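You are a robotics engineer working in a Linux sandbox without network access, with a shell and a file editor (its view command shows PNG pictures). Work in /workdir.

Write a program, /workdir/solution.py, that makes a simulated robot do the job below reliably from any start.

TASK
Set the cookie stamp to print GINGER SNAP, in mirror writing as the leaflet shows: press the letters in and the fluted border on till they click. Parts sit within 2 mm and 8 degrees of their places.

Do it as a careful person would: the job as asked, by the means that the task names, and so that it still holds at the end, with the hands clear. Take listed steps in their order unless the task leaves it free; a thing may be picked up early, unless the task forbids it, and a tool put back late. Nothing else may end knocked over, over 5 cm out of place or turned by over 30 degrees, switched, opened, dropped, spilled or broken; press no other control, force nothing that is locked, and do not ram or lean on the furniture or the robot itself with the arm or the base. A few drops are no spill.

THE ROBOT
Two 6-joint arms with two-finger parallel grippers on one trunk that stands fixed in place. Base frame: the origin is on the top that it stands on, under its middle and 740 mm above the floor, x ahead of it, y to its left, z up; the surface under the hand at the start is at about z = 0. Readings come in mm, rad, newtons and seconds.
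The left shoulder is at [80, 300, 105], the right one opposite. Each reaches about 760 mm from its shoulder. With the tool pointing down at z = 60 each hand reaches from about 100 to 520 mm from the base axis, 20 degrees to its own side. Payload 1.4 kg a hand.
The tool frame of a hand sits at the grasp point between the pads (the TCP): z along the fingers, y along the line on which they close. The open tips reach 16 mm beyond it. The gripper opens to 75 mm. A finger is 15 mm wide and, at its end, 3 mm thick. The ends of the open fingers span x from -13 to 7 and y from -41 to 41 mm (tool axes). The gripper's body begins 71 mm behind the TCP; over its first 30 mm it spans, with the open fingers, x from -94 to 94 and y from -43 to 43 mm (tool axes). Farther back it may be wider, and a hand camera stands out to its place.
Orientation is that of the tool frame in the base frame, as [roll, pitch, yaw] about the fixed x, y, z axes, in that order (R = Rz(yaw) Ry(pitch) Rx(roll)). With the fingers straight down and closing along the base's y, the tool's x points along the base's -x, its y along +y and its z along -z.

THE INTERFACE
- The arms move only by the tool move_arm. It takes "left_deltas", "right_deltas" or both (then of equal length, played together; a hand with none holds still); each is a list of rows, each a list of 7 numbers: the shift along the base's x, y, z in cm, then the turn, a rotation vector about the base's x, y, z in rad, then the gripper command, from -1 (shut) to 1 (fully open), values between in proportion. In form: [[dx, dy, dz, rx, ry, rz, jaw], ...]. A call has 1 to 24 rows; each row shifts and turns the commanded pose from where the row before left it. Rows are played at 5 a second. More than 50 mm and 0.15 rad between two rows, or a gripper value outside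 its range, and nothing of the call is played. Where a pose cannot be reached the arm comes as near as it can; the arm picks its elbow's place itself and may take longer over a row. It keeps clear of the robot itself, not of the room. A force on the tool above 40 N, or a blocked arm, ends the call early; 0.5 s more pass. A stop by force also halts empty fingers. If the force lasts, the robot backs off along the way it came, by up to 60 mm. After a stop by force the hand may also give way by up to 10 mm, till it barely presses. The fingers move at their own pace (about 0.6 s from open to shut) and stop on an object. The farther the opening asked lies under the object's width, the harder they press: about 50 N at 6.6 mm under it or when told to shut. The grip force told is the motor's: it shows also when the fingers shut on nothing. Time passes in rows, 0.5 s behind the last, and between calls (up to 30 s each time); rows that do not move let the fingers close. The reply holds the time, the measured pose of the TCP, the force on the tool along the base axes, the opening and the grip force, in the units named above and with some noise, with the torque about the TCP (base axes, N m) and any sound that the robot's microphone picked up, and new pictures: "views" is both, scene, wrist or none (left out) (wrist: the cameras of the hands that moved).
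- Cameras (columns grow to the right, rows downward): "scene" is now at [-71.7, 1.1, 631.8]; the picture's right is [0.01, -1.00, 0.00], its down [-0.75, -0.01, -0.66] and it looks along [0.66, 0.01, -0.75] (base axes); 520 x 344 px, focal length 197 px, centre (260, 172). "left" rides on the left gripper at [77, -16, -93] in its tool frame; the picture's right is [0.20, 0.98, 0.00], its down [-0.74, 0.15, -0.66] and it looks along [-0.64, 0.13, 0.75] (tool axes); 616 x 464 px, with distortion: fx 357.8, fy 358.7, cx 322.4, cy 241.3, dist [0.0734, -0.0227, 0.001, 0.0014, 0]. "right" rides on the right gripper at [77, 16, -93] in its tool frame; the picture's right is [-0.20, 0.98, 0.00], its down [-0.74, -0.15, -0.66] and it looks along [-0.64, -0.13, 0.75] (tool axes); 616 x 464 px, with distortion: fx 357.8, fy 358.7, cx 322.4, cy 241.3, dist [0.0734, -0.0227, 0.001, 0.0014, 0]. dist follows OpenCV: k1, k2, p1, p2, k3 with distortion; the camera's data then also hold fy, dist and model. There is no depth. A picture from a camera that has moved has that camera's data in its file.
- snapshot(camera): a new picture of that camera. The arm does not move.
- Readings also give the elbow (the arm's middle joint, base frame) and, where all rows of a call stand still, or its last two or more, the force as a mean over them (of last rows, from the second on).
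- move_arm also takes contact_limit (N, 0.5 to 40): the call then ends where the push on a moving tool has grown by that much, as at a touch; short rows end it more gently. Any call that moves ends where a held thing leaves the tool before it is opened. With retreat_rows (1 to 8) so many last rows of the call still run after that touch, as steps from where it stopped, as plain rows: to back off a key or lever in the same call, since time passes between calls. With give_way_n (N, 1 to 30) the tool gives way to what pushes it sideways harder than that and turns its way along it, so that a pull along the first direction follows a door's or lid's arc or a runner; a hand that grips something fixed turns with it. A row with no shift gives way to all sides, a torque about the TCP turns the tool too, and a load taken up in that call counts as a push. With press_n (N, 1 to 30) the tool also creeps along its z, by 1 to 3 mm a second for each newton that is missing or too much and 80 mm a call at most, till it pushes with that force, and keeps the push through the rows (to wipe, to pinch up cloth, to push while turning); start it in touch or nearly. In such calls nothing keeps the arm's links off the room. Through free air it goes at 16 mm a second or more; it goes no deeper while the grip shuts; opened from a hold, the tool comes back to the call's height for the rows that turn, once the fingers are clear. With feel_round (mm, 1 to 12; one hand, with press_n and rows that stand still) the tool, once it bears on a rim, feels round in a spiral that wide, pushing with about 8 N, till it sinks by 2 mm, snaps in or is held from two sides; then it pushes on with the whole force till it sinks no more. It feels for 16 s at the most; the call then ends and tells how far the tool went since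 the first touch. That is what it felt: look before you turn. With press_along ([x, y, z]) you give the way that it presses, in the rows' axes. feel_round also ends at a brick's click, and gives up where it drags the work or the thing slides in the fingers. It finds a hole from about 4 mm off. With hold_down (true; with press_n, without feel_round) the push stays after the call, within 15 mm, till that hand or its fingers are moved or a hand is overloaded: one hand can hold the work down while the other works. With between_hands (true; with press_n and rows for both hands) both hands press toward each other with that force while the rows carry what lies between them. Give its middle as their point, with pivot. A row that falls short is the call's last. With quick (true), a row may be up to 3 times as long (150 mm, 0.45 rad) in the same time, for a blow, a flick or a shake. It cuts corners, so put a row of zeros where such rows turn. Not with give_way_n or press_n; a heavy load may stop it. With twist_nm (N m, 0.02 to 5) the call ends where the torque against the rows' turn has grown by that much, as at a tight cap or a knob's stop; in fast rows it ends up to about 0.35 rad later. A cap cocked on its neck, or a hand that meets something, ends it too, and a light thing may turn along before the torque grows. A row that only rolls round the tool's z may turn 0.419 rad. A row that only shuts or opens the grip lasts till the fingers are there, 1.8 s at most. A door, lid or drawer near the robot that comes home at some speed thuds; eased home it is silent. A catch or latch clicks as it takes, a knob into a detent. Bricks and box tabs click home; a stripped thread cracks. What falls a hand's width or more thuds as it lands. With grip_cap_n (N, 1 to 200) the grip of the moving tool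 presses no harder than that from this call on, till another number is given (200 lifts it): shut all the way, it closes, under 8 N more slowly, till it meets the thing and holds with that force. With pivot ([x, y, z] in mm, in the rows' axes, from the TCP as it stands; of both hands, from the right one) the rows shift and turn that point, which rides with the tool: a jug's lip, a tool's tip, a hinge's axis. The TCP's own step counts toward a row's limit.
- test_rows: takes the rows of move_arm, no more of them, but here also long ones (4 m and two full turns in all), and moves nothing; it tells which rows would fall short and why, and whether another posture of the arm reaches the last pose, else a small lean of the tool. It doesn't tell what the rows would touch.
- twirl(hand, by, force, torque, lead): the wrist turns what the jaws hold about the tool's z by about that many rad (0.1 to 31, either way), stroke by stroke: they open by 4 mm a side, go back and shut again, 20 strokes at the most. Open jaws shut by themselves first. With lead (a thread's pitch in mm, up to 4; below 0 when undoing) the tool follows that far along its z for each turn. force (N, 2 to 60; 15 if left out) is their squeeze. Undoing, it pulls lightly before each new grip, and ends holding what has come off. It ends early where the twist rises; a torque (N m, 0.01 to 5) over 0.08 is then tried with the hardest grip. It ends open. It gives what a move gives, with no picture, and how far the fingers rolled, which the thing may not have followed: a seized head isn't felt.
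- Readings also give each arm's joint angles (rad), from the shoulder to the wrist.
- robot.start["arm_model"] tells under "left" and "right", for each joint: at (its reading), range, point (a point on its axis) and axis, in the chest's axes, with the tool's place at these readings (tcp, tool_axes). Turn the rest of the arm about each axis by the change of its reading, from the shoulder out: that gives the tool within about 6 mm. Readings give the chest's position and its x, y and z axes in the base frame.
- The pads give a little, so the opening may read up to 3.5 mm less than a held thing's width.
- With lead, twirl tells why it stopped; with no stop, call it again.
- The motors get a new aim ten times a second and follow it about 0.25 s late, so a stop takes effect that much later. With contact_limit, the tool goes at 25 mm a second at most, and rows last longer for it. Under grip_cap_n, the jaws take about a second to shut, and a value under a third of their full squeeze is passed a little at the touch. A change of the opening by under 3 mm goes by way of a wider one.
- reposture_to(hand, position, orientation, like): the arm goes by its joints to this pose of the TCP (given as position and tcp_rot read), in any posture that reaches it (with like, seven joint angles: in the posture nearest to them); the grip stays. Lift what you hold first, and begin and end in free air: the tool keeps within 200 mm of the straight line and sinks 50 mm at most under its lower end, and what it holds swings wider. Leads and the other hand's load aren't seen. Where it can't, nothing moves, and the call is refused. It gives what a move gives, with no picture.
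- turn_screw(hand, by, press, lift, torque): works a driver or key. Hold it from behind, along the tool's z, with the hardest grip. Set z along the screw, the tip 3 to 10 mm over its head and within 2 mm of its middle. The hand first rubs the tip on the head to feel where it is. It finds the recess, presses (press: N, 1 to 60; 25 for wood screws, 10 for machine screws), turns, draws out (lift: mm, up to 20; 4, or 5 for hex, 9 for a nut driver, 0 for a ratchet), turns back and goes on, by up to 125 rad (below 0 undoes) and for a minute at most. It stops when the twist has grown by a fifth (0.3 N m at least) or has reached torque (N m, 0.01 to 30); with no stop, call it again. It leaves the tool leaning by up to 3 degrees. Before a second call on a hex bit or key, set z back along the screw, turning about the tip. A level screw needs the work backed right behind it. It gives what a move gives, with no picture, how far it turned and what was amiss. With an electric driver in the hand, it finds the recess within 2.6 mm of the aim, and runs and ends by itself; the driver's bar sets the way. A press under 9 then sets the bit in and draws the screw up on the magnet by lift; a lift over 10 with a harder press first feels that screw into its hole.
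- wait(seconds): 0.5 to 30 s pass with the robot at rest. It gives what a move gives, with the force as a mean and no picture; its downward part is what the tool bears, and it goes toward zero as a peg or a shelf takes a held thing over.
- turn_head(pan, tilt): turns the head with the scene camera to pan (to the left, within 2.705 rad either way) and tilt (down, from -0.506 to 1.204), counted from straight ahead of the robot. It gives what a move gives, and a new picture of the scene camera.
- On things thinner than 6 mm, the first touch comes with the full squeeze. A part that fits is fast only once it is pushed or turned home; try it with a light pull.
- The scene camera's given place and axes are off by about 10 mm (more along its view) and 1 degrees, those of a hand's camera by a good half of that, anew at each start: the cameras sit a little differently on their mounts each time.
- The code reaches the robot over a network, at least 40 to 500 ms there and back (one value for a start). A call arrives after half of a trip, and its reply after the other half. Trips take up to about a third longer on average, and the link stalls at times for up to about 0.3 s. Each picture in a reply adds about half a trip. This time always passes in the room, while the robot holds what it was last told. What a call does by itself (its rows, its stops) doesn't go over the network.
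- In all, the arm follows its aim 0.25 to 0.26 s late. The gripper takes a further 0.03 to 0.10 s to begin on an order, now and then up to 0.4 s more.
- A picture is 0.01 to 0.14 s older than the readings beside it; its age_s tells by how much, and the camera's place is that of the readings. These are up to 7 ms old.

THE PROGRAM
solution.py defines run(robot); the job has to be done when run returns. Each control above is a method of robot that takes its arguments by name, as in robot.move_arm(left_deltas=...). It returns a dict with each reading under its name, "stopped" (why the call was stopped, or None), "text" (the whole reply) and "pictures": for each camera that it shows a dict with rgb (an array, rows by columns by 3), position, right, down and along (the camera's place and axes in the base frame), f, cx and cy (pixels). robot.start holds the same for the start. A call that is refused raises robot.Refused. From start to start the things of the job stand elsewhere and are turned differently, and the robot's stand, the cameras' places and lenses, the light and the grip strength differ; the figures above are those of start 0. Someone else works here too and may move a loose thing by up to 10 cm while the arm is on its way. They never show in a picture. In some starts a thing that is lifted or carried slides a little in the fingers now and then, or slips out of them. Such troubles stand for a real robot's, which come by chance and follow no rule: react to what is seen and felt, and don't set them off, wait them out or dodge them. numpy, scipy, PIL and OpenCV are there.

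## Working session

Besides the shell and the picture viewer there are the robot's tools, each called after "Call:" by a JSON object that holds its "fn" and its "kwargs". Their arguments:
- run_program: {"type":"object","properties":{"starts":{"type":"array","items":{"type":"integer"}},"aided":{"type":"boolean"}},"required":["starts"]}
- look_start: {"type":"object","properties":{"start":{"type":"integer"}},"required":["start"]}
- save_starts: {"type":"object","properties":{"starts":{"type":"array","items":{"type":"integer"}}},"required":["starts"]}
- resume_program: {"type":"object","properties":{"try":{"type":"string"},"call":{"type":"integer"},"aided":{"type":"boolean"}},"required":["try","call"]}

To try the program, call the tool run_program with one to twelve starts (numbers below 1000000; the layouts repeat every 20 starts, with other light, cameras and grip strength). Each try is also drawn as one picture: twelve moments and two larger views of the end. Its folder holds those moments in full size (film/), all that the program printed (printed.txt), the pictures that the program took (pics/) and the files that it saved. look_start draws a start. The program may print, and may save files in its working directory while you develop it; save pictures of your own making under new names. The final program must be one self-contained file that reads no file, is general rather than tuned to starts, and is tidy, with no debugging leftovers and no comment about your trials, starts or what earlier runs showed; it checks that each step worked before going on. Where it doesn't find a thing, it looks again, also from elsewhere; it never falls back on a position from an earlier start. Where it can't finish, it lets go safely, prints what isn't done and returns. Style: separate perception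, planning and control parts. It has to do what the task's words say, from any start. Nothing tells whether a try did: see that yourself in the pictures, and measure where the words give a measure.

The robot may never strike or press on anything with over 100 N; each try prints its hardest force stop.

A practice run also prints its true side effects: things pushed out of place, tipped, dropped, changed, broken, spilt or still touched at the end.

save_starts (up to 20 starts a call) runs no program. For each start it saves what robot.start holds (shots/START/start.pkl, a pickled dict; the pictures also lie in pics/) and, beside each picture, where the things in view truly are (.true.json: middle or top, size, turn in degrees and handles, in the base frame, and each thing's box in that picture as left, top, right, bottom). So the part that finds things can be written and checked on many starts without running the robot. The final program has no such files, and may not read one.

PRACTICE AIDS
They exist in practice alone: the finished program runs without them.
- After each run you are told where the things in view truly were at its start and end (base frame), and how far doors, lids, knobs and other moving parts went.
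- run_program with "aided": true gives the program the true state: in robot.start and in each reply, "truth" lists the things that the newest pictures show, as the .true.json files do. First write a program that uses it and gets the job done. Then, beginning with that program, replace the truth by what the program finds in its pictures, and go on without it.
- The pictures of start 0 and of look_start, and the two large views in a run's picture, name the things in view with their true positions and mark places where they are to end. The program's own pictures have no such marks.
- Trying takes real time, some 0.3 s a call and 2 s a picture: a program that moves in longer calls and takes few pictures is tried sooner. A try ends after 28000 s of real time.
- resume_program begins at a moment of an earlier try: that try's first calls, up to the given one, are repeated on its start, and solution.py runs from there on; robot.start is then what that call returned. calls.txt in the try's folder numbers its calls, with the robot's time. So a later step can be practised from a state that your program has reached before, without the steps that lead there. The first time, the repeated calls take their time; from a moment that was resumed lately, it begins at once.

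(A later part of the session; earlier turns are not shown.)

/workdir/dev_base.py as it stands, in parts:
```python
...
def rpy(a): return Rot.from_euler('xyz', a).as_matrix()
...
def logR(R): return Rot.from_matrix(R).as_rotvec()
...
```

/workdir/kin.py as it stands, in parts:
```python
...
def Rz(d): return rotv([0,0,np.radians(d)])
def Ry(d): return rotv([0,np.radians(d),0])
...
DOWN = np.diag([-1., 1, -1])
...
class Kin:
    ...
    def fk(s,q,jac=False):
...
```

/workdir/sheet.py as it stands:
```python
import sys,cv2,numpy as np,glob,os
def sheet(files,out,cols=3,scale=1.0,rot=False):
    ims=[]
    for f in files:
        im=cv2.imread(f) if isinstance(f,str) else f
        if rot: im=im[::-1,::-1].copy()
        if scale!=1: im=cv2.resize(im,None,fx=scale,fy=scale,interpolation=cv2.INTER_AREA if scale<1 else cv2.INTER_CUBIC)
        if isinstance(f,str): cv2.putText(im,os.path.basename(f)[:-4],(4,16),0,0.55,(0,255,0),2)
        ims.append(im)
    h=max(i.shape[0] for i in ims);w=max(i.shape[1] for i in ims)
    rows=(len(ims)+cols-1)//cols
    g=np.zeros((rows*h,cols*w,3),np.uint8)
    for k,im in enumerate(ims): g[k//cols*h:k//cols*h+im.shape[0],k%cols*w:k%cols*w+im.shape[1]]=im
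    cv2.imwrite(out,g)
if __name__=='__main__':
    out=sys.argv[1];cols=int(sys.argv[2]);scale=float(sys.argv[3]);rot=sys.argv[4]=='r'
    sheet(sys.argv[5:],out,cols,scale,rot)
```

```bash
cd /workdir; cat >> kin.py <<'EOF'

class Geo(Kin):
    """closed-form inverse kinematics"""
    def __init__(s,start,h):
        super().__init__(start,h)
        A,P=s.ax,s.pt
        t=np.linalg.lstsq(np.c_[A[4],-A[5]],P[5]-P[4],rcond=None)[0]; W=P[4]+t[0]*A[4]
        s.wrist=s.R0.T@(W-s.tcp); s.base=P[0][:2]; s.z0=P[1][2]
        n=A[1]; flat=lambda v:v-(v@n)*n
        s.r0=np.linalg.norm(flat(P[1]-P[0])[:2]); s.L=[np.linalg.norm(flat(b-a)) for a,b in ((P[1],P[2]),(P[2],P[3]),(P[3],W))]
        g=s.angles(s.tcp[None],s.R0[None])[0]
        p,R=zip(*[s.fk(s.at+.01*np.eye(6)[i]) for i in range(6)])
        s.sign=np.sign(np.diag(s.angles(np.array(p),np.array(R))-g)); s.zero=s.at-s.sign*g
    def angles(s,p,R):
        W=p+R@s.wrist; d=W[:,:2]-s.base; az=np.arctan2(d[:,1],d[:,0]); r=np.hypot(*d.T)-s.r0
        c,sn=np.cos(az),np.sin(az); z=R[:,:,2]; x=R[:,:,0]
        zr,zn=z[:,0]*c+z[:,1]*sn,-z[:,0]*sn+z[:,1]*c
        pitch=np.arctan2(zr,-z[:,2]); side=np.arcsin(np.clip(zn,-1,1))
        a=np.c_[np.cos(pitch)*c,np.cos(pitch)*sn,np.sin(pitch)]
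        roll=np.arctan2(np.einsum('ij,ij->i',np.cross(-a,x),z),np.einsum('ij,ij->i',-a,x))
        u=r-s.L[2]*np.sin(pitch); v=W[:,2]-s.z0+s.L[2]*np.cos(pitch); D=np.hypot(u,v)
        with np.errstate(invalid='ignore'):
            bend=np.arccos((D*D-s.L[0]**2-s.L[1]**2)/(2*s.L[0]*s.L[1]))
        up=np.arctan2(v,u)+np.arctan2(s.L[1]*np.sin(bend),s.L[0]+s.L[1]*np.cos(bend))
        return np.c_[az,up,bend,pitch-(up-bend),side,roll]
    def iks(s,p,R):
        q=s.zero+s.sign*s.angles(np.asarray(p,float).reshape(-1,3),np.asarray(R).reshape(-1,3,3))
        m=np.minimum(q-s.rng[:,0],s.rng[:,1]-q); m[:,2]=np.minimum(m[:,2],q[:,2]-.35)
        return q,np.nan_to_num(m.min(1),nan=-9)
EOF
cat > t1.py <<'EOF'
from kin import *
import pickle,json
st=pickle.load(open('shots/1/start.pkl','rb'))
K={h:Geo(st,h) for h in ['left','right']}
for h,k in K.items():
    print(k.wrist,k.base,k.z0,k.r0,k.L,k.sign,k.zero)
    for i in range(3):
        q=k.at+np.random.uniform(-.5,.5,6); p,R=k.fk(q); print(np.round(k.iks(p,R)[0][0]-q,4))
for s in range(20):
    t=json.load(open(f'shots/{s}/pics/000_scene.true.json'))['things'][0]['centre']
    out=[]
    for h,yaw in (('left',-90),('right',90)):
        row=[]
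        for dx,dy in [(19,50),(19,10),(19,-50),(-19,30),(-19,-30)]:
            best=None
            for tau in range(-20,45,5):
                R=Rz(yaw)@Ry(-tau)@DOWN
                tip=np.array([t[0]+dx,t[1]+dy,85]); p=tip-R@[-3,0,16]
                if K[h].iks(p,R)[1][0]>.06: best=tau;break
            row.append(best)
        out.append(row)
    print(s,t,out)
EOF
python3 t1.py
```

```text
[-4.39797627e+01  1.58877968e-02 -1.66321632e+02] [ 60.1 300. ] 104.9 20.00024639855188 [np.float64(264.0700282960045), np.float64(252.2459513734932), np.float64(73.9302845224495)] [-1. -1.  1. -1.  1. -1.] [-1.55268512e-04  1.57099362e+00  2.39713415e-01  1.33092387e+00
  1.57084521e+00 -1.21456716e-04]
[ 0.      0.     -0.0001  0.0001  0.0001  0.    ]
[ 0.0001 -0.      0.      0.     -0.      0.0001]
[ 0.     -0.      0.0001 -0.      0.      0.    ]
[-4.39362875e+01  6.61167484e-03 -1.66256873e+02] [  60.1 -300. ] 104.9 20.00024359862938 [np.float64(264.05669639995415), np.float64(252.22981019847884), np.float64(74.01450886545886)] [ 1. -1.  1. -1. -1.  1.] [-8.10289683e-05  1.57099089e+00  2.39821462e-01  1.33069154e+00
  1.57080108e+00 -9.89938011e-05]
[ 0.     -0.0001  0.0004 -0.0003  0.0001 -0.    ]
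[-0.     -0.0001 -0.      0.0001 -0.      0.    ]
[-0.     -0.0002  0.0006 -0.0003  0.     -0.    ]
0 [395.0, 90.0, 17.0] [[-5, 0, 5, -10, 0], [35, 30, 20, 25, 15]]
1 [345.0, 40.0, 17.0] [[-5, 0, 5, -10, 0], [20, 10, 5, 10, 0]]
2 [345.0, 90.0, 17.0] [[-15, -10, 0, -15, -5], [25, 20, 10, 20, 10]]
3 [425.0, 51.0, 17.0] [[5, 10, 20, 0, 10], [35, 30, 20, 25, 15]]
4 [395.0, 90.0, 17.0] [[-5, 0, 5, -10, 0], [35, 30, 20, 25, 15]]
5 [345.0, -110.0, 17.0] [[15, 20, 30, 10, 20], [-5, -10, -15, -10, -15]]
6 [395.0, 90.0, 17.0] [[-5, 0, 5, -10, 0], [35, 30, 20, 25, 15]]
7 [345.0, 40.0, 17.0] [[-5, 0, 5, -10, 0], [20, 10, 5, 10, 0]]
8 [371.0, -1.0, 17.0] [[0, 5, 15, 0, 10], [15, 10, 0, 5, 0]]
9 [345.0, -10.0, 17.0] [[0, 5, 15, 0, 5], [10, 5, -5, 5, -5]]
10 [345.0, 90.0, 17.0] [[-15, -10, 0, -15, -5], [25, 20, 10, 20, 10]]
11 [345.0, -110.0, 17.0] [[15, 20, 30, 10, 20], [-5, -10, -15, -10, -15]]
12 [376.0, -94.0, 17.0] [[15, 20, 35, 15, 25], [5, 0, -10, -5, -10]]
13 [345.0, 140.0, 17.0] [[-20, -15, -5, -20, -15], [35, 30, 20, 25, 15]]
14 [345.0, -10.0, 17.0] [[0, 5, 15, 0, 5], [10, 5, -5, 5, -5]]
15 [395.0, 40.0, 17.0] [[0, 5, 15, -5, 5], [25, 20, 10, 15, 10]]
16 [395.0, -160.0, 17.0] [[30, 35, None, 25, 40], [0, -10, -20, -10, -20]]
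17 [395.0, 40.0, 17.0] [[0, 5, 15, -5, 5], [25, 20, 10, 15, 10]]
18 [395.0, -60.0, 17.0] [[15, 20, 30, 10, 20], [10, 5, 0, 5, -5]]
19 [345.0, 140.0, 17.0] [[-20, -15, -5, -20, -15], [35, 30, 20, 25, 15]]
```

Call:
{"fn": "save_starts", "kwargs": {"starts": [23,35,36,43,55,56,25,27,29,31,32,33,38,21]}}

```text
shots/23: start.pkl, pics/000_scene.true.json, pics/000_right.true.json, pics/000_left.true.json
shots/35: start.pkl, pics/000_scene.true.json, pics/000_right.true.json, pics/000_left.true.json
shots/36: start.pkl, pics/000_scene.true.json, pics/000_right.true.json, pics/000_left.true.json
shots/43: start.pkl, pics/000_scene.true.json, pics/000_right.true.json, pics/000_left.true.json
shots/55: start.pkl, pics/000_scene.true.json, pics/000_right.true.json, pics/000_left.true.json
shots/56: start.pkl, pics/000_scene.true.json, pics/000_right.true.json, pics/000_left.true.json
shots/25: start.pkl, pics/000_scene.true.json, pics/000_right.true.json, pics/000_left.true.json
shots/27: start.pkl, pics/000_scene.true.json, pics/000_right.true.json, pics/000_left.true.json
shots/29: start.pkl, pics/000_scene.true.json, pics/000_right.true.json, pics/000_left.true.json
shots/31: start.pkl, pics/000_scene.true.json, pics/000_right.true.json, pics/000_left.true.json
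shots/32: start.pkl, pics/000_scene.true.json, pics/000_right.true.json, pics/000_left.true.json
shots/33: start.pkl, pics/000_scene.true.json, pics/000_right.true.json, pics/000_left.true.json
shots/38: start.pkl, pics/000_scene.true.json, pics/000_right.true.json, pics/000_left.true.json
shots/21: start.pkl, pics/000_scene.true.json, pics/000_right.true.json, pics/000_left.true.json
```

```bash
cd /workdir; python3 -c "
import json,pickle,glob
for s in [3,23,43,15,35,55,16,36,56,5,25,7,27,9,29,11,31,12,32,13,33,18,38,1,21]:
    T={}
    for f in glob.glob(f'shots/{s}/pics/*.true.json'):
        for x in json.load(open(f))['things']: T[(x['name'],tuple(x['centre']))]=x
    print(s,len(T),'; '.join('%s %d,%d y%d%s'%(x['name'].replace('letter ','').replace(' block','').replace('cookie ',''),*x['centre'][:2],x['yaw'],'' if x['tilt']==0 else ' TILT%s'%x['tilt']) for k,x in sorted(T.items()) if 'block' in x['name']))
"
```

```text
3 15 stamp 425,51 y-91; a 477,454 y37; e 408,385 y71; g 264,-232 y142; g 499,214 y-86 TILT90; i 322,-226 y-83; n 422,-335 y90; n 423,438 y42; p 391,203 y-73; r 543,-142 y11; s 216,185 y12
23 15 stamp 425,51 y-91; a 477,454 y37; e 408,385 y71; g 264,-232 y142; g 499,214 y-86 TILT90; i 322,-226 y-83; n 422,-335 y90; n 423,438 y42; p 391,203 y-73; r 543,-142 y11; s 216,185 y12
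43 15 stamp 425,51 y-91; a 477,454 y37; e 408,385 y71; g 264,-232 y142; g 499,214 y-86 TILT90; i 322,-226 y-83; n 422,-335 y90; n 423,438 y42; p 391,203 y-73; r 543,-142 y11; s 216,185 y12
15 15 stamp 395,40 y-90; a 453,318 y63; e 379,171 y124; g 322,-252 y157; g 482,156 y-45; i 555,-129 y116 TILT61; n 391,-357 y124; n 395,243 y-106; p 475,265 y154; r 470,-153 y-174; s 444,446 y78
35 15 stamp 395,40 y-90; a 453,318 y63; e 379,171 y124; g 322,-252 y157; g 482,156 y-45; i 555,-129 y116 TILT61; n 391,-357 y124; n 395,243 y-106; p 475,265 y154; r 470,-153 y-174; s 444,446 y78
55 15 stamp 395,40 y-90; a 453,318 y63; e 379,171 y124; g 322,-252 y157; g 482,156 y-45; i 555,-129 y116 TILT61; n 391,-357 y124; n 395,243 y-106; p 475,265 y154; r 470,-153 y-174; s 444,446 y78
16 14 stamp 395,-160 y-90; a 467,246 y-41; e 390,56 y160; g 235,-513 y-53; g 534,172 y-176 TILT90; n 161,-534 y-143; n 400,239 y-69; p 244,-119 y103; r 220,-244 y100; s 392,134 y6
36 14 stamp 395,-160 y-90; a 467,246 y-41; e 390,56 y160; g 235,-513 y-53; g 534,172 y-176 TILT90; n 161,-534 y-143; n 400,239 y-69; p 244,-119 y103; r 220,-244 y100; s 392,134 y6
56 14 stamp 395,-160 y-90; a 467,246 y-41; e 390,56 y160; g 235,-513 y-53; g 534,172 y-176 TILT90; n 161,-534 y-143; n 400,239 y-69; p 244,-119 y103; r 220,-244 y100; s 392,134 y6
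5 14 stamp 345,-110 y-90; a 489,144 y89; e 197,-27 y114; g 298,6 y-14; i 382,-247 y25; n 156,-496 y49; n 429,295 y11; p 408,200 y179; r 221,-335 y-162; s 457,-117 y126
25 14 stamp 345,-110 y-90; a 489,144 y89; e 197,-27 y114; g 298,6 y-14; i 382,-247 y25; n 156,-496 y49; n 429,295 y11; p 408,200 y179; r 221,-335 y-162; s 457,-117 y126
7 14 stamp 345,40 y-90; a 405,425 y-59; e 207,98 y29; g 337,395 y174; g 446,-124 y29; n 395,375 y139; n 474,53 y52; p 432,79 y26; r 225,-190 y44; s 331,350 y-8
27 14 stamp 345,40 y-90; a 405,425 y-59; e 207,98 y29; g 337,395 y174; g 446,-124 y29; n 395,375 y139; n 474,53 y52; p 432,79 y26; r 225,-190 y44; s 331,350 y-8
9 14 stamp 345,-10 y-90; a 462,-26 y-21; e 376,333 y-107; g 389,377 y121; i 487,-215 y125; n 95,-159 y113; n 250,106 y-120; p 485,177 y-129; r 248,-270 y41; s 448,270 y-5
29 14 stamp 345,-10 y-90; a 462,-26 y-21; e 376,333 y-107; g 389,377 y121; i 487,-215 y125; n 95,-159 y113; n 250,106 y-120; p 485,177 y-129; r 248,-270 y41; s 448,270 y-5
11 14 stamp 345,-110 y-90; a 340,124 y-157; e 425,211 y66; g 384,39 y91; i 122,-447 y-119; n 235,-356 y158; n 462,-12 y72; p 150,17 y-106; r 474,-90 y-66; s 380,204 y-89
31 14 stamp 345,-110 y-90; a 340,124 y-157; e 425,211 y66; g 384,39 y91; i 122,-447 y-119; n 235,-356 y158; n 462,-12 y72; p 150,17 y-106; r 474,-90 y-66; s 380,204 y-89
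12 14 stamp 376,-94 y-90; a 375,208 y-113; e 495,80 y-153; g 376,256 y-46; i 170,-253 y155; n 426,-222 y-116; n 484,17 y31; p 463,-27 y22; r 488,-234 y-117; s 280,3 y18
32 14 stamp 376,-94 y-90; a 375,208 y-113; e 495,80 y-153; g 376,256 y-46; i 170,-253 y155; n 426,-222 y-116; n 484,17 y31; p 463,-27 y22; r 488,-234 y-117; s 280,3 y18
13 14 stamp 345,140 y-90; a 442,529 y81; e 453,143 y159; g 237,-60 y58; i 184,-170 y73; n 422,285 y-174; n 437,65 y133; p 410,343 y-178; r 408,18 y114; s 432,438 y109
33 14 stamp 345,140 y-90; a 442,529 y81; e 453,143 y159; g 237,-60 y58; i 184,-170 y73; n 422,285 y-174; n 437,65 y133; p 410,343 y-178; r 408,18 y114; s 432,438 y109
18 14 stamp 395,-60 y-90; a 242,59 y-57; e 476,0 y160; g 429,155 y62; g 482,-91 y-38; i 260,-355 y-67; n 236,-289 y86; n 539,285 y-122; p 509,169 y-71; s 477,110 y-3
38 14 stamp 395,-60 y-90; a 242,59 y-57; e 476,0 y160; g 429,155 y62; g 482,-91 y-38; i 260,-355 y-67; n 236,-289 y86; n 539,285 y-122; p 509,169 y-71; s 477,110 y-3
1 15 stamp 345,40 y-90; a 394,206 y-86; e 230,179 y-12; g 170,-74 y-111; g 299,172 y89; i 466,-9 y-100; n 390,395 y-140; n 431,-62 y-39; p 394,434 y-173; r 343,-364 y-50; s 352,288 y-68
21 15 stamp 345,40 y-90; a 394,206 y-86; e 230,179 y-12; g 170,-74 y-111; g 299,172 y89; i 466,-9 y-100; n 390,395 y-140; n 431,-62 y-39; p 394,434 y-173; r 343,-364 y-50; s 352,288 y-68
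```

```bash
cd /workdir; cat kin.py > dev_base.py; cat >> dev_base.py <<'EOF'
import pickle, time, cv2
CAM = {'left': np.array([77, -16, -93.]), 'right': np.array([77, 16, -93.])}
def camR(h):
    s = 1 if h == 'left' else -1
    u,_,v = np.linalg.svd(np.array([[.20*s,.98,0],[-.74,.15*s,-.66],[-.64,.13*s,.75]]).T); return u@v
LOG = []
T0 = time.time()
HULL = np.array([[-3,41,16],[-3,-41,16],[94,43,-71],[94,-43,-71],[-94,43,-71],[-94,-43,-71],[100,0,-110],[-94,0,-101.]])
class Arm:
    def __init__(s, robot, h):
        s.r, s.h = robot, h; s.k = Geo(robot.start, h); s.o = robot.start; s.jaw = 1
    @property
    def p(s): return np.array(s.o[s.h + '_position'])
    @property
    def R(s): return rpy(s.o[s.h + '_tcp_rot'])
    @property
    def q(s): return s.k.iks(s.p, s.R)[0][0]
    def rows(s, rows, views='none', tag='', **kw):
        t = time.time()
        while rows:
            k = dict(kw)
            if len(rows) <= 24 and views != 'none': k['views'] = views
            o = s.r.move_arm(**{s.h + '_deltas': [[float(x) for x in r] for r in rows[:24]]}, **k); rows = rows[24:]
        s.o = o
        extra = {k: v for k, v in o.items() if not (k.startswith('left_') or k.startswith('right_') or k in ('text','pictures','truth','clock','chest position','chest axes','head pan, tilt','stopped') or 'allow a turn' in k)}
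        print(len(LOG), tag, s.h, s.p, 'F', o[s.h + '_contact_force'], 'w', o[s.h+'_grip_width'], 't', o['clock'], 'real %.1f' % (time.time()-t), o['stopped'], extra)
        LOG.append((s.h, tag, o))
        return o
    def goq(s, q, views='none', tag=''):
        q0 = s.q; n = 1
        while True:
            P = [s.k.fk(q0 + (q - q0) * i / n) for i in range(n + 1)]
            rows = [list((b[0] - a[0]) / 10) + list(logR(b[1] @ a[1].T)) + [s.jaw] for a, b in zip(P, P[1:])]
            if all(np.linalg.norm(r[:3]) < 4.8 and np.linalg.norm(r[3:6]) < .145 for r in rows): break
            n += 1
        low = min((p + HULL @ R.T)[:, 2].min() for p, R in P)
        return s.rows(rows + [[0] * 6 + [s.jaw]], views, tag + ' low %.0f' % low)
    def go(s, p, R, views='none', tag=''):
        q, m = s.k.iks(p, R)
        if m[0] < .02: print('unreachable', p, m, tag); return None
        return s.goq(q[0], views, tag)
    def views(s, target, dist, v=170, floor=70, leaf=None):
        g = np.array([(a, b, c) for a in range(-180, 180, 15) for b in range(-50, 51, 10) for c in range(-50, 51, 10)], float)
        R = Rot.from_euler('ZYX', g, degrees=True).as_matrix() @ DOWN
        ray = np.array([0, (v - 241) / 358, 1]); ray = R @ (camR(s.h) @ ray / np.linalg.norm(ray))
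        p = np.array(target) - dist * ray - R @ CAM[s.h]
        q, m = s.k.iks(p, R)
        H = p[:, None] + np.einsum('nij,kj->nki', R, HULL)
        ok = (m > .06) & (H[:, :, 2].min(1) > floor)
        if leaf is not None: ok &= ((H[:, :, 0] - .3 * H[:, :, 2] < leaf[0] - 125) | (np.abs(H[:, :, 1] - leaf[1]) > 270)).all(1)
        return q[ok], np.degrees(np.arccos(-ray[ok, 2])), R[ok]
    def grip(s, mm, views='none', **kw):
        s.jaw = mm / 37.5 - 1
        return s.rows([[0] * 6 + [s.jaw]] * 3, views, 'grip %g' % mm, **kw)
def things(o):
    T = {}
    for t in o['truth']:
        n = t['name'].replace('letter ', '').replace(' block', '').replace('cookie ', '')
        T[n + '2' if n in T else n] = t
    return T
EOF
cat dev_base.py > solution.py; cat >> solution.py <<'EOF'
def run(robot):
    T = things(robot.start); rng = np.random.default_rng(int(T['stamp']['centre'][0]+T['stamp']['centre'][1]))
    st = np.array(T['stamp']['centre']) + [0, 0, 17]; leaf = T['stamp leaflet']['centre']
    for h, sg in (('left', 1), ('right', -1)):
        A = Arm(robot, h); home = A.q
        A.go([280, sg * 200, 140], DOWN)
        Q = []
        for i in range(12):
            q, ang, R = A.views(st, rng.uniform(175, 260), 190, 85, leaf); q = q[ang < 55]
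            if len(q): Q.append(q[rng.integers(len(q))])
        while Q:
            i = int(np.argmin([np.abs(q - A.q).max() for q in Q])); A.goq(Q.pop(i), 'wrist', 'stamp')
        for n, t in T.items():
            if t['size'][0] == 16 and (t['centre'][1] > 0) == (sg > 0):
                for d in (150, 170):
                    q, ang, R = A.views(np.array(t['centre']) + [0, 0, 13], d, 170, 65, leaf)
                    if len(q):
                        i = np.argmin((ang if d == 150 else np.abs(ang - 45)) + 8 * np.abs(q - A.q).max(1)); A.goq(q[i], 'wrist', 'letter ' + n)
        if sg < 0:
            for want in (10, 30, 50):
                q, ang, R = A.views(np.array(T['fluted border']['centre']), 210, 170, 75, leaf)
                i = np.argmin(np.abs(ang - want) + 8 * np.abs(q - A.q).max(1)); A.goq(q[i], 'wrist', 'border')
        A.go([250, sg * 150, 140], DOWN)
        A.go([220, sg * 90, 110], Rz(-sg * 90) @ Ry(25) @ DOWN, 'wrist', 'fingers')
        for w in (50, 25, 0): A.grip(w, 'wrist')
        A.jaw = 1
        A.go([250, sg * 150, 140], DOWN)
        A.go([150, sg * 500, 140], Rz(sg * 70) @ DOWN, 'both', 'parked')
    pickle.dump(LOG, open('log.pkl', 'wb')); print('real', time.time() - T0)
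EOF
```

```text
(no output)
```

Call:
{"fn": "run_program", "kwargs": {"starts": [1,8,14], "aided": true}}

```text
start 1: the program ran to its end; ended at 91 s after 44 calls; force stops 0; side effects: none; picture: runs/006_start1/film.png
truly, at the start (base frame, mm): cookie stamp block middle [345.0, 40.0, 17.0], turned -90.0 degrees; letter g block middle [299.0, 172.0, 13.0], turned 89.0 degrees; letter i block middle [466.0, -9.0, 13.0], turned -100.0 degrees; letter n block middle [390.0, 395.0, 17.0], turned -140.0 degrees; letter g block middle [170.0, -74.0, 13.0], turned -111.0 degrees; letter e block middle [230.0, 179.0, 13.0], turned -12.0 degrees; letter r block middle [343.0, -364.0, 17.0], turned -50.0 degrees; letter s block middle [352.0, 288.0, 17.0], turned -68.0 degrees; letter n block middle [431.0, -62.0, 13.0], turned -39.0 degrees; letter a block middle [394.0, 206.0, 13.0], turned -86.0 degrees; letter p block middle [394.0, 434.0, 17.0], turned -173.0 degrees; fluted border middle [398.0, -264.0, 18.0], turned -87.0 degrees; border pan middle [333.0, -267.0, 6.0], turned -91.0 degrees; letter pan middle [300.0, 376.0, 6.0], turned -94.0 degrees; cookie stamp leaflet middle [603.0, 54.0, 133.0], turned -90.0 degrees
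truly, at the end (base frame, mm): cookie stamp block middle [391.0, 98.0, 17.0], turned -92.0 degrees; letter g block middle [299.0, 172.0, 13.0], turned 89.0 degrees; letter i block middle [466.0, -9.0, 13.0], turned -100.0 degrees; letter n block middle [390.0, 395.0, 17.0], turned -140.0 degrees; letter g block middle [170.0, -74.0, 13.0], turned -111.0 degrees; letter e block middle [230.0, 179.0, 13.0], turned -12.0 degrees; letter r block middle [343.0, -364.0, 17.0], turned -50.0 degrees; letter s block middle [352.0, 288.0, 17.0], turned -68.0 degrees; letter n block middle [431.0, -62.0, 13.0], turned -39.0 degrees; letter a block middle [394.0, 206.0, 13.0], turned -86.0 degrees; letter p block middle [394.0, 434.0, 17.0], turned -173.0 degrees; fluted border middle [398.0, -264.0, 18.0], turned -87.0 degrees; letter pan middle [300.0, 376.0, 6.0], turned -94.0 degrees; border pan middle [333.0, -267.0, 6.0], turned -91.0 degrees
 2.8 None {}
18 grip 0 left [252.2 147.  139.6] F [-1.3, 0.6, -1.5] w 0.0 t 39.8 real 2.9 None {}
19  low 124 left [248.7 149.9 139.4] F [2.1, -0.9, 0.4] w 75.1 t 40.9 real 1.2 None {}
20 parked low 123 left [149.1 498.3 140.3] F [1.3, 1.1, 0.5] w 75.1 t 43.8 real 5.4 None {}
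21  low 114 right [ 279.  -200.3  138.7] F [1.4, 0.6, 1.1] w 74.9 t 45.4 real 2.0 None {}
22 stamp low 84 right [317.7 -12.9 126. ] F [-0.1, -0.3, 0.3] w 74.9 t 47.7 real 3.6 None {}
23 stamp low 89 right [333.9  20.4 130. ] F [-2.0, -1.2, -0.8] w 74.9 t 49.4 real 3.3 None {}
24 stamp low 87 right [388.   -2.2 122.1] F [0.0, -0.4, 0.0] w 74.9 t 51.2 real 3.4 None {}
25 stamp low 87 right [358.7  18.3 125.2] F [-2.2, -0.5, 0.1] w 74.9 t 52.8 real 3.0 None {}
26 stamp low 91 right [324.3  41.4 112.3] F [2.0, 0.2, 0.0] w 74.9 t 54.8 real 3.6 None {}
27 stamp low 90 right [318.   57.5 149.1] F [2.5, 1.5, 0.2] w 74.9 t 56.0 real 2.7 None {}
28 stamp low 120 right [301.   51.4 148.9] F [1.5, 1.4, 0.8] w 74.9 t 57.5 real 2.8 None {}
29 stamp low 97 right [331.5 -31.  135.9] F [-2.5, -1.5, -1.2] w 74.9 t 60.3 real 4.6 None {}
30 stamp low 97 right [326.1 -32.3 136.3] F [0.6, 1.5, 1.2] w 74.9 t 61.3 real 2.8 None {}
31 stamp low 70 right [327.8  21.9 110.4] F [-0.9, -2.7, -0.8] w 74.9 t 65.0 real 5.6 None {}
32 stamp low 83 right [302.4  28.8 114.5] F [-0.2, 3.2, -0.3] w 74.9 t 68.0 real 4.6 None {}
33 stamp low 88 right [ 3.312e+02 -3.000e-01  1.493e+02] F [0.1, 2.1, 0.4] w 74.9 t 69.7 real 3.4 None {}
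34 letter r low 64 right [ 328.7 -373.4   81.1] F [-1.2, 0.6, 0.0] w 74.9 t 74.3 real 6.9 None {}
35 border low 65 right [ 390.7 -253.3  107.8] F [-3.0, -0.9, -0.5] w 74.9 t 77.0 real 4.4 None {}
36 border low 89 right [ 380.5 -287.6  109.2] F [2.4, 0.6, 1.0] w 74.9 t 78.8 real 3.1 None {}
37 border low 79 right [ 365.3 -309.2   92. ] F [1.5, -0.6, 0.4] w 74.9 t 80.2 real 3.5 None {}
38  low 78 right [ 252.3 -146.9  141.1] F [-0.3, 0.3, -1.1] w 74.9 t 82.7 real 3.0 None {}
unreachable [220, -90, 110] [-0.06414264] fingers
39 grip 50 right [ 252.4 -146.5  142.1] F [-0.7, -1.1, -1.8] w 50.0 t 84.1 real 2.9 None {}
40 grip 25 right [ 252.8 -146.9  142.1] F [0.1, 0.5, 0.2] w 25.0 t 85.6 real 2.8 None {}
41 grip 0 right [ 252.4 -146.5  142.1] F [0.9, -0.1, 1.0] w 0.0 t 87.0 real 2.9 None {}
42  low 124 right [ 251.1 -150.9  139.6] F [1.5, 0.4, -0.2] w 74.9 t 88.0 real 1.3 None {}
43 parked low 124 right [ 148.8 -501.3  139.9] F [0.7, -0.3, -0.1] w 74.9 t 90.8 real 4.7 None {}
real 153.7131471633911

start 8: the program ran to its end; ended at 83 s after 40 calls; force stops 0; side effects: none; picture: runs/006_start8/film.png
truly, at the start (base frame, mm): cookie stamp block middle [371.0, -1.0, 17.0], turned -87.0 degrees; letter g block middle [375.0, 292.0, 17.0], turned -15.0 degrees; letter i block middle [417.0, -113.0, 13.0], turned -114.0 degrees; letter n block middle [395.0, 155.0, 13.0], turned -124.0 degrees; letter g block middle [163.0, -311.0, 17.0], turned -97.0 degrees; letter e block middle [485.0, 162.0, 13.0], turned -145.0 degrees; letter s block middle [389.0, 359.0, 17.0], turned -54.0 degrees; letter n block middle [466.0, -42.0, 13.0], turned -99.0 degrees; letter a block middle [408.0, 401.0, 17.0], turned 27.0 degrees; letter p block middle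 [284.0, 110.0, 13.0], turned 139.0 degrees; fluted border middle [319.0, -290.0, 18.0], turned 99.0 degrees; letter pan middle [315.0, 305.0, 6.0], turned -90.0 degrees; border pan middle [298.0, -327.0, 6.0], turned -96.0 degrees; cookie stamp leaflet middle [619.0, 18.0, 133.0], turned -91.0 degrees
truly, at the end (base frame, mm): cookie stamp block middle [371.0, -1.0, 17.0], turned -87.0 degrees; letter g block middle [375.0, 292.0, 17.0], turned -15.0 degrees; letter i block middle [417.0, -113.0, 13.0], turned -114.0 degrees; letter n block middle [395.0, 155.0, 13.0], turned -124.0 degrees; letter g block middle [163.0, -311.0, 17.0], turned -97.0 degrees; letter e block middle [485.0, 162.0, 13.0], turned -145.0 degrees; letter r block middle [211.0, -423.0, 17.0], turned 44.0 degrees; letter s block middle [389.0, 359.0, 17.0], turned -54.0 degrees; letter n block middle [466.0, -42.0, 13.0], turned -99.0 degrees; letter a block middle [408.0, 401.0, 17.0], turned 27.0 degrees; letter p block middle [284.0, 110.0, 13.0], turned 139.0 degrees; fluted border middle [319.0, -290.0, 18.0], turned 99.0 degrees; border pan middle [298.0, -327.0, 6.0], turned -96.0 degrees; letter pan middle [315.0, 305.0, 6.0], turned -90.0 degrees
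0.7] w 24.9 t 32.5 real 3.0 None {}
15 grip 0 left [248.9 146.8 138.4] F [1.0, -0.6, -0.5] w 0.0 t 34.0 real 2.8 None {}
16  low 122 left [248.7 149.9 139.5] F [-0.3, 0.5, -0.7] w 75.1 t 35.0 real 1.3 None {}
17 parked low 123 left [151.6 502.7 141.5] F [-0.4, 1.0, 0.9] w 75.1 t 37.9 real 5.0 None {}
18  low 114 right [ 278.3 -202.2  141. ] F [2.5, 0.3, 0.9] w 75.1 t 39.6 real 1.9 None {}
19 stamp low 100 right [308.5 -50.4 112.5] F [-1.9, -2.2, -1.6] w 75.1 t 41.7 real 3.8 None {}
20 stamp low 98 right [290.3  -6.4 138.1] F [-1.2, -3.1, -0.9] w 75.1 t 43.2 real 3.0 None {}
21 stamp low 96 right [308.7 -78.7 134.2] F [1.9, 0.2, 0.7] w 75.1 t 45.6 real 4.4 None {}
22 stamp low 96 right [384.9 -50.4 137.5] F [-2.8, -0.1, -0.5] w 75.1 t 48.1 real 4.2 None {}
23 stamp low 99 right [412.7 -21.5 129.4] F [-0.3, -0.4, 0.9] w 75.1 t 50.1 real 3.5 None {}
24 stamp low 87 right [372.4   1.4 100.5] F [2.9, 1.1, 0.0] w 75.1 t 52.0 real 3.7 None {}
25 stamp low 81 right [366.1 -51.7 112. ] F [-1.4, -1.5, -1.8] w 75.1 t 56.3 real 6.2 None {}
26 stamp low 78 right [349.8 -15.2 114.1] F [0.9, 2.4, -0.4] w 75.1 t 59.5 real 5.5 None {}
27 stamp low 87 right [3.479e+02 3.000e-01 1.024e+02] F [0.4, -1.6, 0.4] w 75.1 t 60.8 real 2.8 None {}
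28 stamp low 88 right [339.9   5.  116.7] F [-1.2, -3.3, -0.6] w 75.1 t 62.3 real 3.0 None {}
29 letter g2 low 67 right [ 177.5 -331.2   94.3] F [-0.3, 0.5, 0.2] w 75.1 t 65.6 real 5.7 None {'right hand out of reach, approached as far as the arm can': "row 13 (row 13: the arm would meet the robot's body; short by 17.0 mm and 0.07 rad)"}
30 border low 78 right [ 319.  -278.6  108. ] F [-0.8, -0.7, -0.1] w 75.1 t 67.9 real 4.1 None {}
31 border low 85 right [ 324.5 -315.1  108.6] F [-1.2, 0.5, -0.2] w 75.1 t 69.8 real 3.7 None {}
32 border low 79 right [ 314.1 -345.8   93. ] F [1.5, -0.4, 0.2] w 75.1 t 71.5 real 3.1 None {}
33  low 79 right [ 249.1 -146.9  139.3] F [-2.0, -1.0, -1.4] w 75.1 t 74.8 real 3.9 None {}
unreachable [220, -90, 110] [-0.06422235] fingers
34 grip 50 right [ 249.2 -146.7  139.3] F [-0.4, -0.4, -0.6] w 49.9 t 76.2 real 3.5 None {}
35 grip 25 right [ 249.1 -146.6  140. ] F [-0.2, -0.8, -1.6] w 24.8 t 77.6 real 2.8 None {}
36 grip 0 right [ 249.2 -146.4  140. ] F [-0.7, -0.9, -0.5] w 0.0 t 79.1 real 2.6 None {}
37  low 124 right [ 249.9 -149.7  139.7] F [-0.6, -0.9, -1.4] w 74.6 t 80.2 real 1.3 None {}
38 parked low 124 right [ 148.2 -500.9  140.3] F [0.7, -1.4, 1.4] w 74.6 t 83.0 real 6.1 None {}
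real 140.93123507499695

start 14: the program ran to its end; ended at 101 s after 44 calls; force stops 0; side effects: none; picture: runs/006_start14/film.png
truly, at the start (base frame, mm): cookie stamp block middle [345.0, -10.0, 17.0], turned -90.0 degrees; letter g block middle [219.0, 58.0, 13.0], turned -175.0 degrees; letter i block middle [196.0, -296.0, 17.0], turned 114.0 degrees; letter n block middle [324.0, 386.0, 17.0], turned 124.0 degrees; letter g block middle [302.0, -262.0, 17.0], turned -4.0 degrees; letter e block middle [509.0, 271.0, 13.0], turned -62.0 degrees; letter r block middle [247.0, -365.0, 17.0], turned -54.0 degrees; letter s block middle [353.0, 114.0, 13.0], turned 64.0 degrees; letter n block middle [433.0, -133.0, 13.0], turned -125.0 degrees; letter a block middle [465.0, -23.0, 13.0], turned -169.0 degrees; letter p block middle [417.0, 225.0, 17.0], turned 100.0 degrees; fluted border middle [370.0, -286.0, 18.0], turned -83.0 degrees; border pan middle [305.0, -294.0, 6.0], turned -87.0 degrees; letter pan middle [304.0, 297.0, 6.0], turned -89.0 degrees; cookie stamp leaflet middle [593.0, -62.0, 133.0], turned -91.0 degrees
truly, at the end (base frame, mm): cookie stamp block middle [345.0, -10.0, 17.0], turned -90.0 degrees; letter g block middle [219.0, 58.0, 13.0], turned -175.0 degrees; letter i block middle [196.0, -296.0, 17.0], turned 114.0 degrees; letter n block middle [324.0, 386.0, 17.0], turned 124.0 degrees; letter g block middle [302.0, -262.0, 17.0], turned -4.0 degrees; letter e block middle [509.0, 271.0, 13.0], turned -62.0 degrees; letter r block middle [247.0, -365.0, 17.0], turned -54.0 degrees; letter s block middle [353.0, 114.0, 13.0], turned 64.0 degrees; letter n block middle [433.0, -133.0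, 13.0], turned -125.0 degrees; letter a block middle [465.0, -23.0, 13.0], turned -169.0 degrees; letter p block middle [417.0, 225.0, 17.0], turned 100.0 degrees; fluted border middle [370.0, -286.0, 18.0], turned -83.0 degrees; letter pan middle [304.0, 297.0, 6.0], turned -89.0 degrees; border pan middle [305.0, -294.0, 6.0], turned -87.0 degrees
t [250.4 -23.2 124.6] F [-0.8, -2.0, -0.3] w 75.1 t 50.3 real 3.6 None {}
21 stamp low 108 right [286.   -8.5 144. ] F [0.6, 1.5, 0.5] w 75.1 t 52.9 real 4.2 None {}
22 stamp low 87 right [367.5 -14.6 109.3] F [-1.0, -0.5, -0.2] w 75.1 t 56.0 real 5.0 None {}
23 stamp low 87 right [349.  -20.2 102.7] F [3.1, 0.6, 0.2] w 75.1 t 57.6 real 3.1 None {}
24 stamp low 86 right [340.3 -57.1 150.5] F [-2.2, 0.1, 0.0] w 75.1 t 60.2 real 4.0 None {}
25 stamp low 84 right [308.8 -39.8 119.8] F [2.0, 2.0, 1.2] w 75.1 t 64.2 real 5.7 None {}
26 stamp low 92 right [343.4 -40.1 109. ] F [-2.3, -2.7, -0.8] w 75.1 t 66.0 real 3.1 None {}
27 stamp low 85 right [344.4 -20.5 100.2] F [-1.8, -3.8, -1.1] w 75.1 t 68.0 real 3.6 None {}
28 stamp low 83 right [333.5  -4.4 105.6] F [-0.9, -0.9, -0.5] w 75.1 t 70.2 real 4.0 None {}
29 stamp low 90 right [311.7 -18.9 115.6] F [0.6, 2.0, -0.2] w 75.1 t 72.2 real 3.4 None {}
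30 stamp low 89 right [311.8 -67.1 127.3] F [0.6, 1.0, 1.1] w 75.1 t 74.6 real 4.1 None {}
31 letter i low 67 right [ 214.6 -291.4   88.6] F [1.8, 0.6, 0.5] w 75.1 t 78.2 real 5.3 None {'right hand out of reach, approached as far as the arm can': "row 13 (row 13: the arm would meet the robot's body; short by 15.0 mm and 0.14 rad)"}
32 letter g2 low 65 right [ 272.9 -274.3   78.3] F [-1.9, 0.0, -1.0] w 75.1 t 79.8 real 3.1 None {}
33 letter r low 64 right [ 242.3 -343.3   81.2] F [1.3, -1.1, 1.0] w 75.1 t 82.0 real 4.1 None {'right hand out of reach, approached as far as the arm can': "row 6 (row 6: the arm would meet the robot's body; short by 15.0 mm and 0.122 rad)"}
34 border low 67 right [ 363.3 -298.5  107.7] F [-2.0, 0.1, -0.4] w 75.1 t 85.0 real 4.6 None {}
35 border low 83 right [ 340.3 -271.7  108.9] F [2.0, 0.6, 1.1] w 75.1 t 86.8 real 3.5 None {}
36 border low 78 right [ 318.1 -268.4   91.9] F [1.9, 0.0, 1.1] w 75.1 t 89.0 real 3.8 None {}
37  low 78 right [ 253.3 -151.1  140.4] F [-1.8, -1.0, -1.3] w 75.1 t 91.1 real 2.3 None {}
unreachable [220, -90, 110] [-0.06393243] fingers
38 grip 50 right [ 252.2 -151.2  140.8] F [0.0, 0.6, 0.0] w 49.9 t 93.1 real 4.1 None {}
39 grip 25 right [ 252.5 -151.5  140.7] F [-1.6, -0.9, -1.2] w 24.8 t 94.9 real 3.0 None {}
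40 grip 0 right [ 252.1 -150.8  140.7] F [-0.8, -1.1, -1.3] w 0.1 t 96.7 real 2.9 None {}
41  low 124 right [ 250.9 -151.4  139.5] F [-1.3, -0.8, -1.0] w 75.1 t 98.1 real 1.9 None {}
42 parked low 123 right [ 152.7 -498.7  140.8] F [0.8, -1.0, 0.3] w 75.1 t 101.0 real 5.2 None {}
real 161.05269241333008
```

```bash
cd /workdir; ls runs; cut -c1-200 runs/005_start1/printed.txt; tail -qn1 runs/00[5-7]*/printed.txt
```

```text
002_start1
003_start1
004_start1
006_start1
006_start14
006_start8
real 153.7131471633911
real 161.05269241333008
real 140.93123507499695cut: runs/005_start1/printed.txt: No such file or directory
```

```bash
cd /workdir; python3 -c "
from sheet import *
import glob
fs=[f'shots/{s}/pics/000_left.png' for s in [2,3,4,5,6,7,9,10,11,12,13,15,16,17,18,19,21,23,25,27,29,31,32,33,35]]
sheet(fs,'tmp/a.png',5,0.6,True)
fs=sorted(glob.glob('runs/006_start8/pics/*_left.png'))[1::2]+sorted(glob.glob('runs/006_start14/pics/*_right.png'))[1::2]
sheet(fs[:20],'tmp/b.png',5,0.6,True)
"
```

```text
(no output)
```

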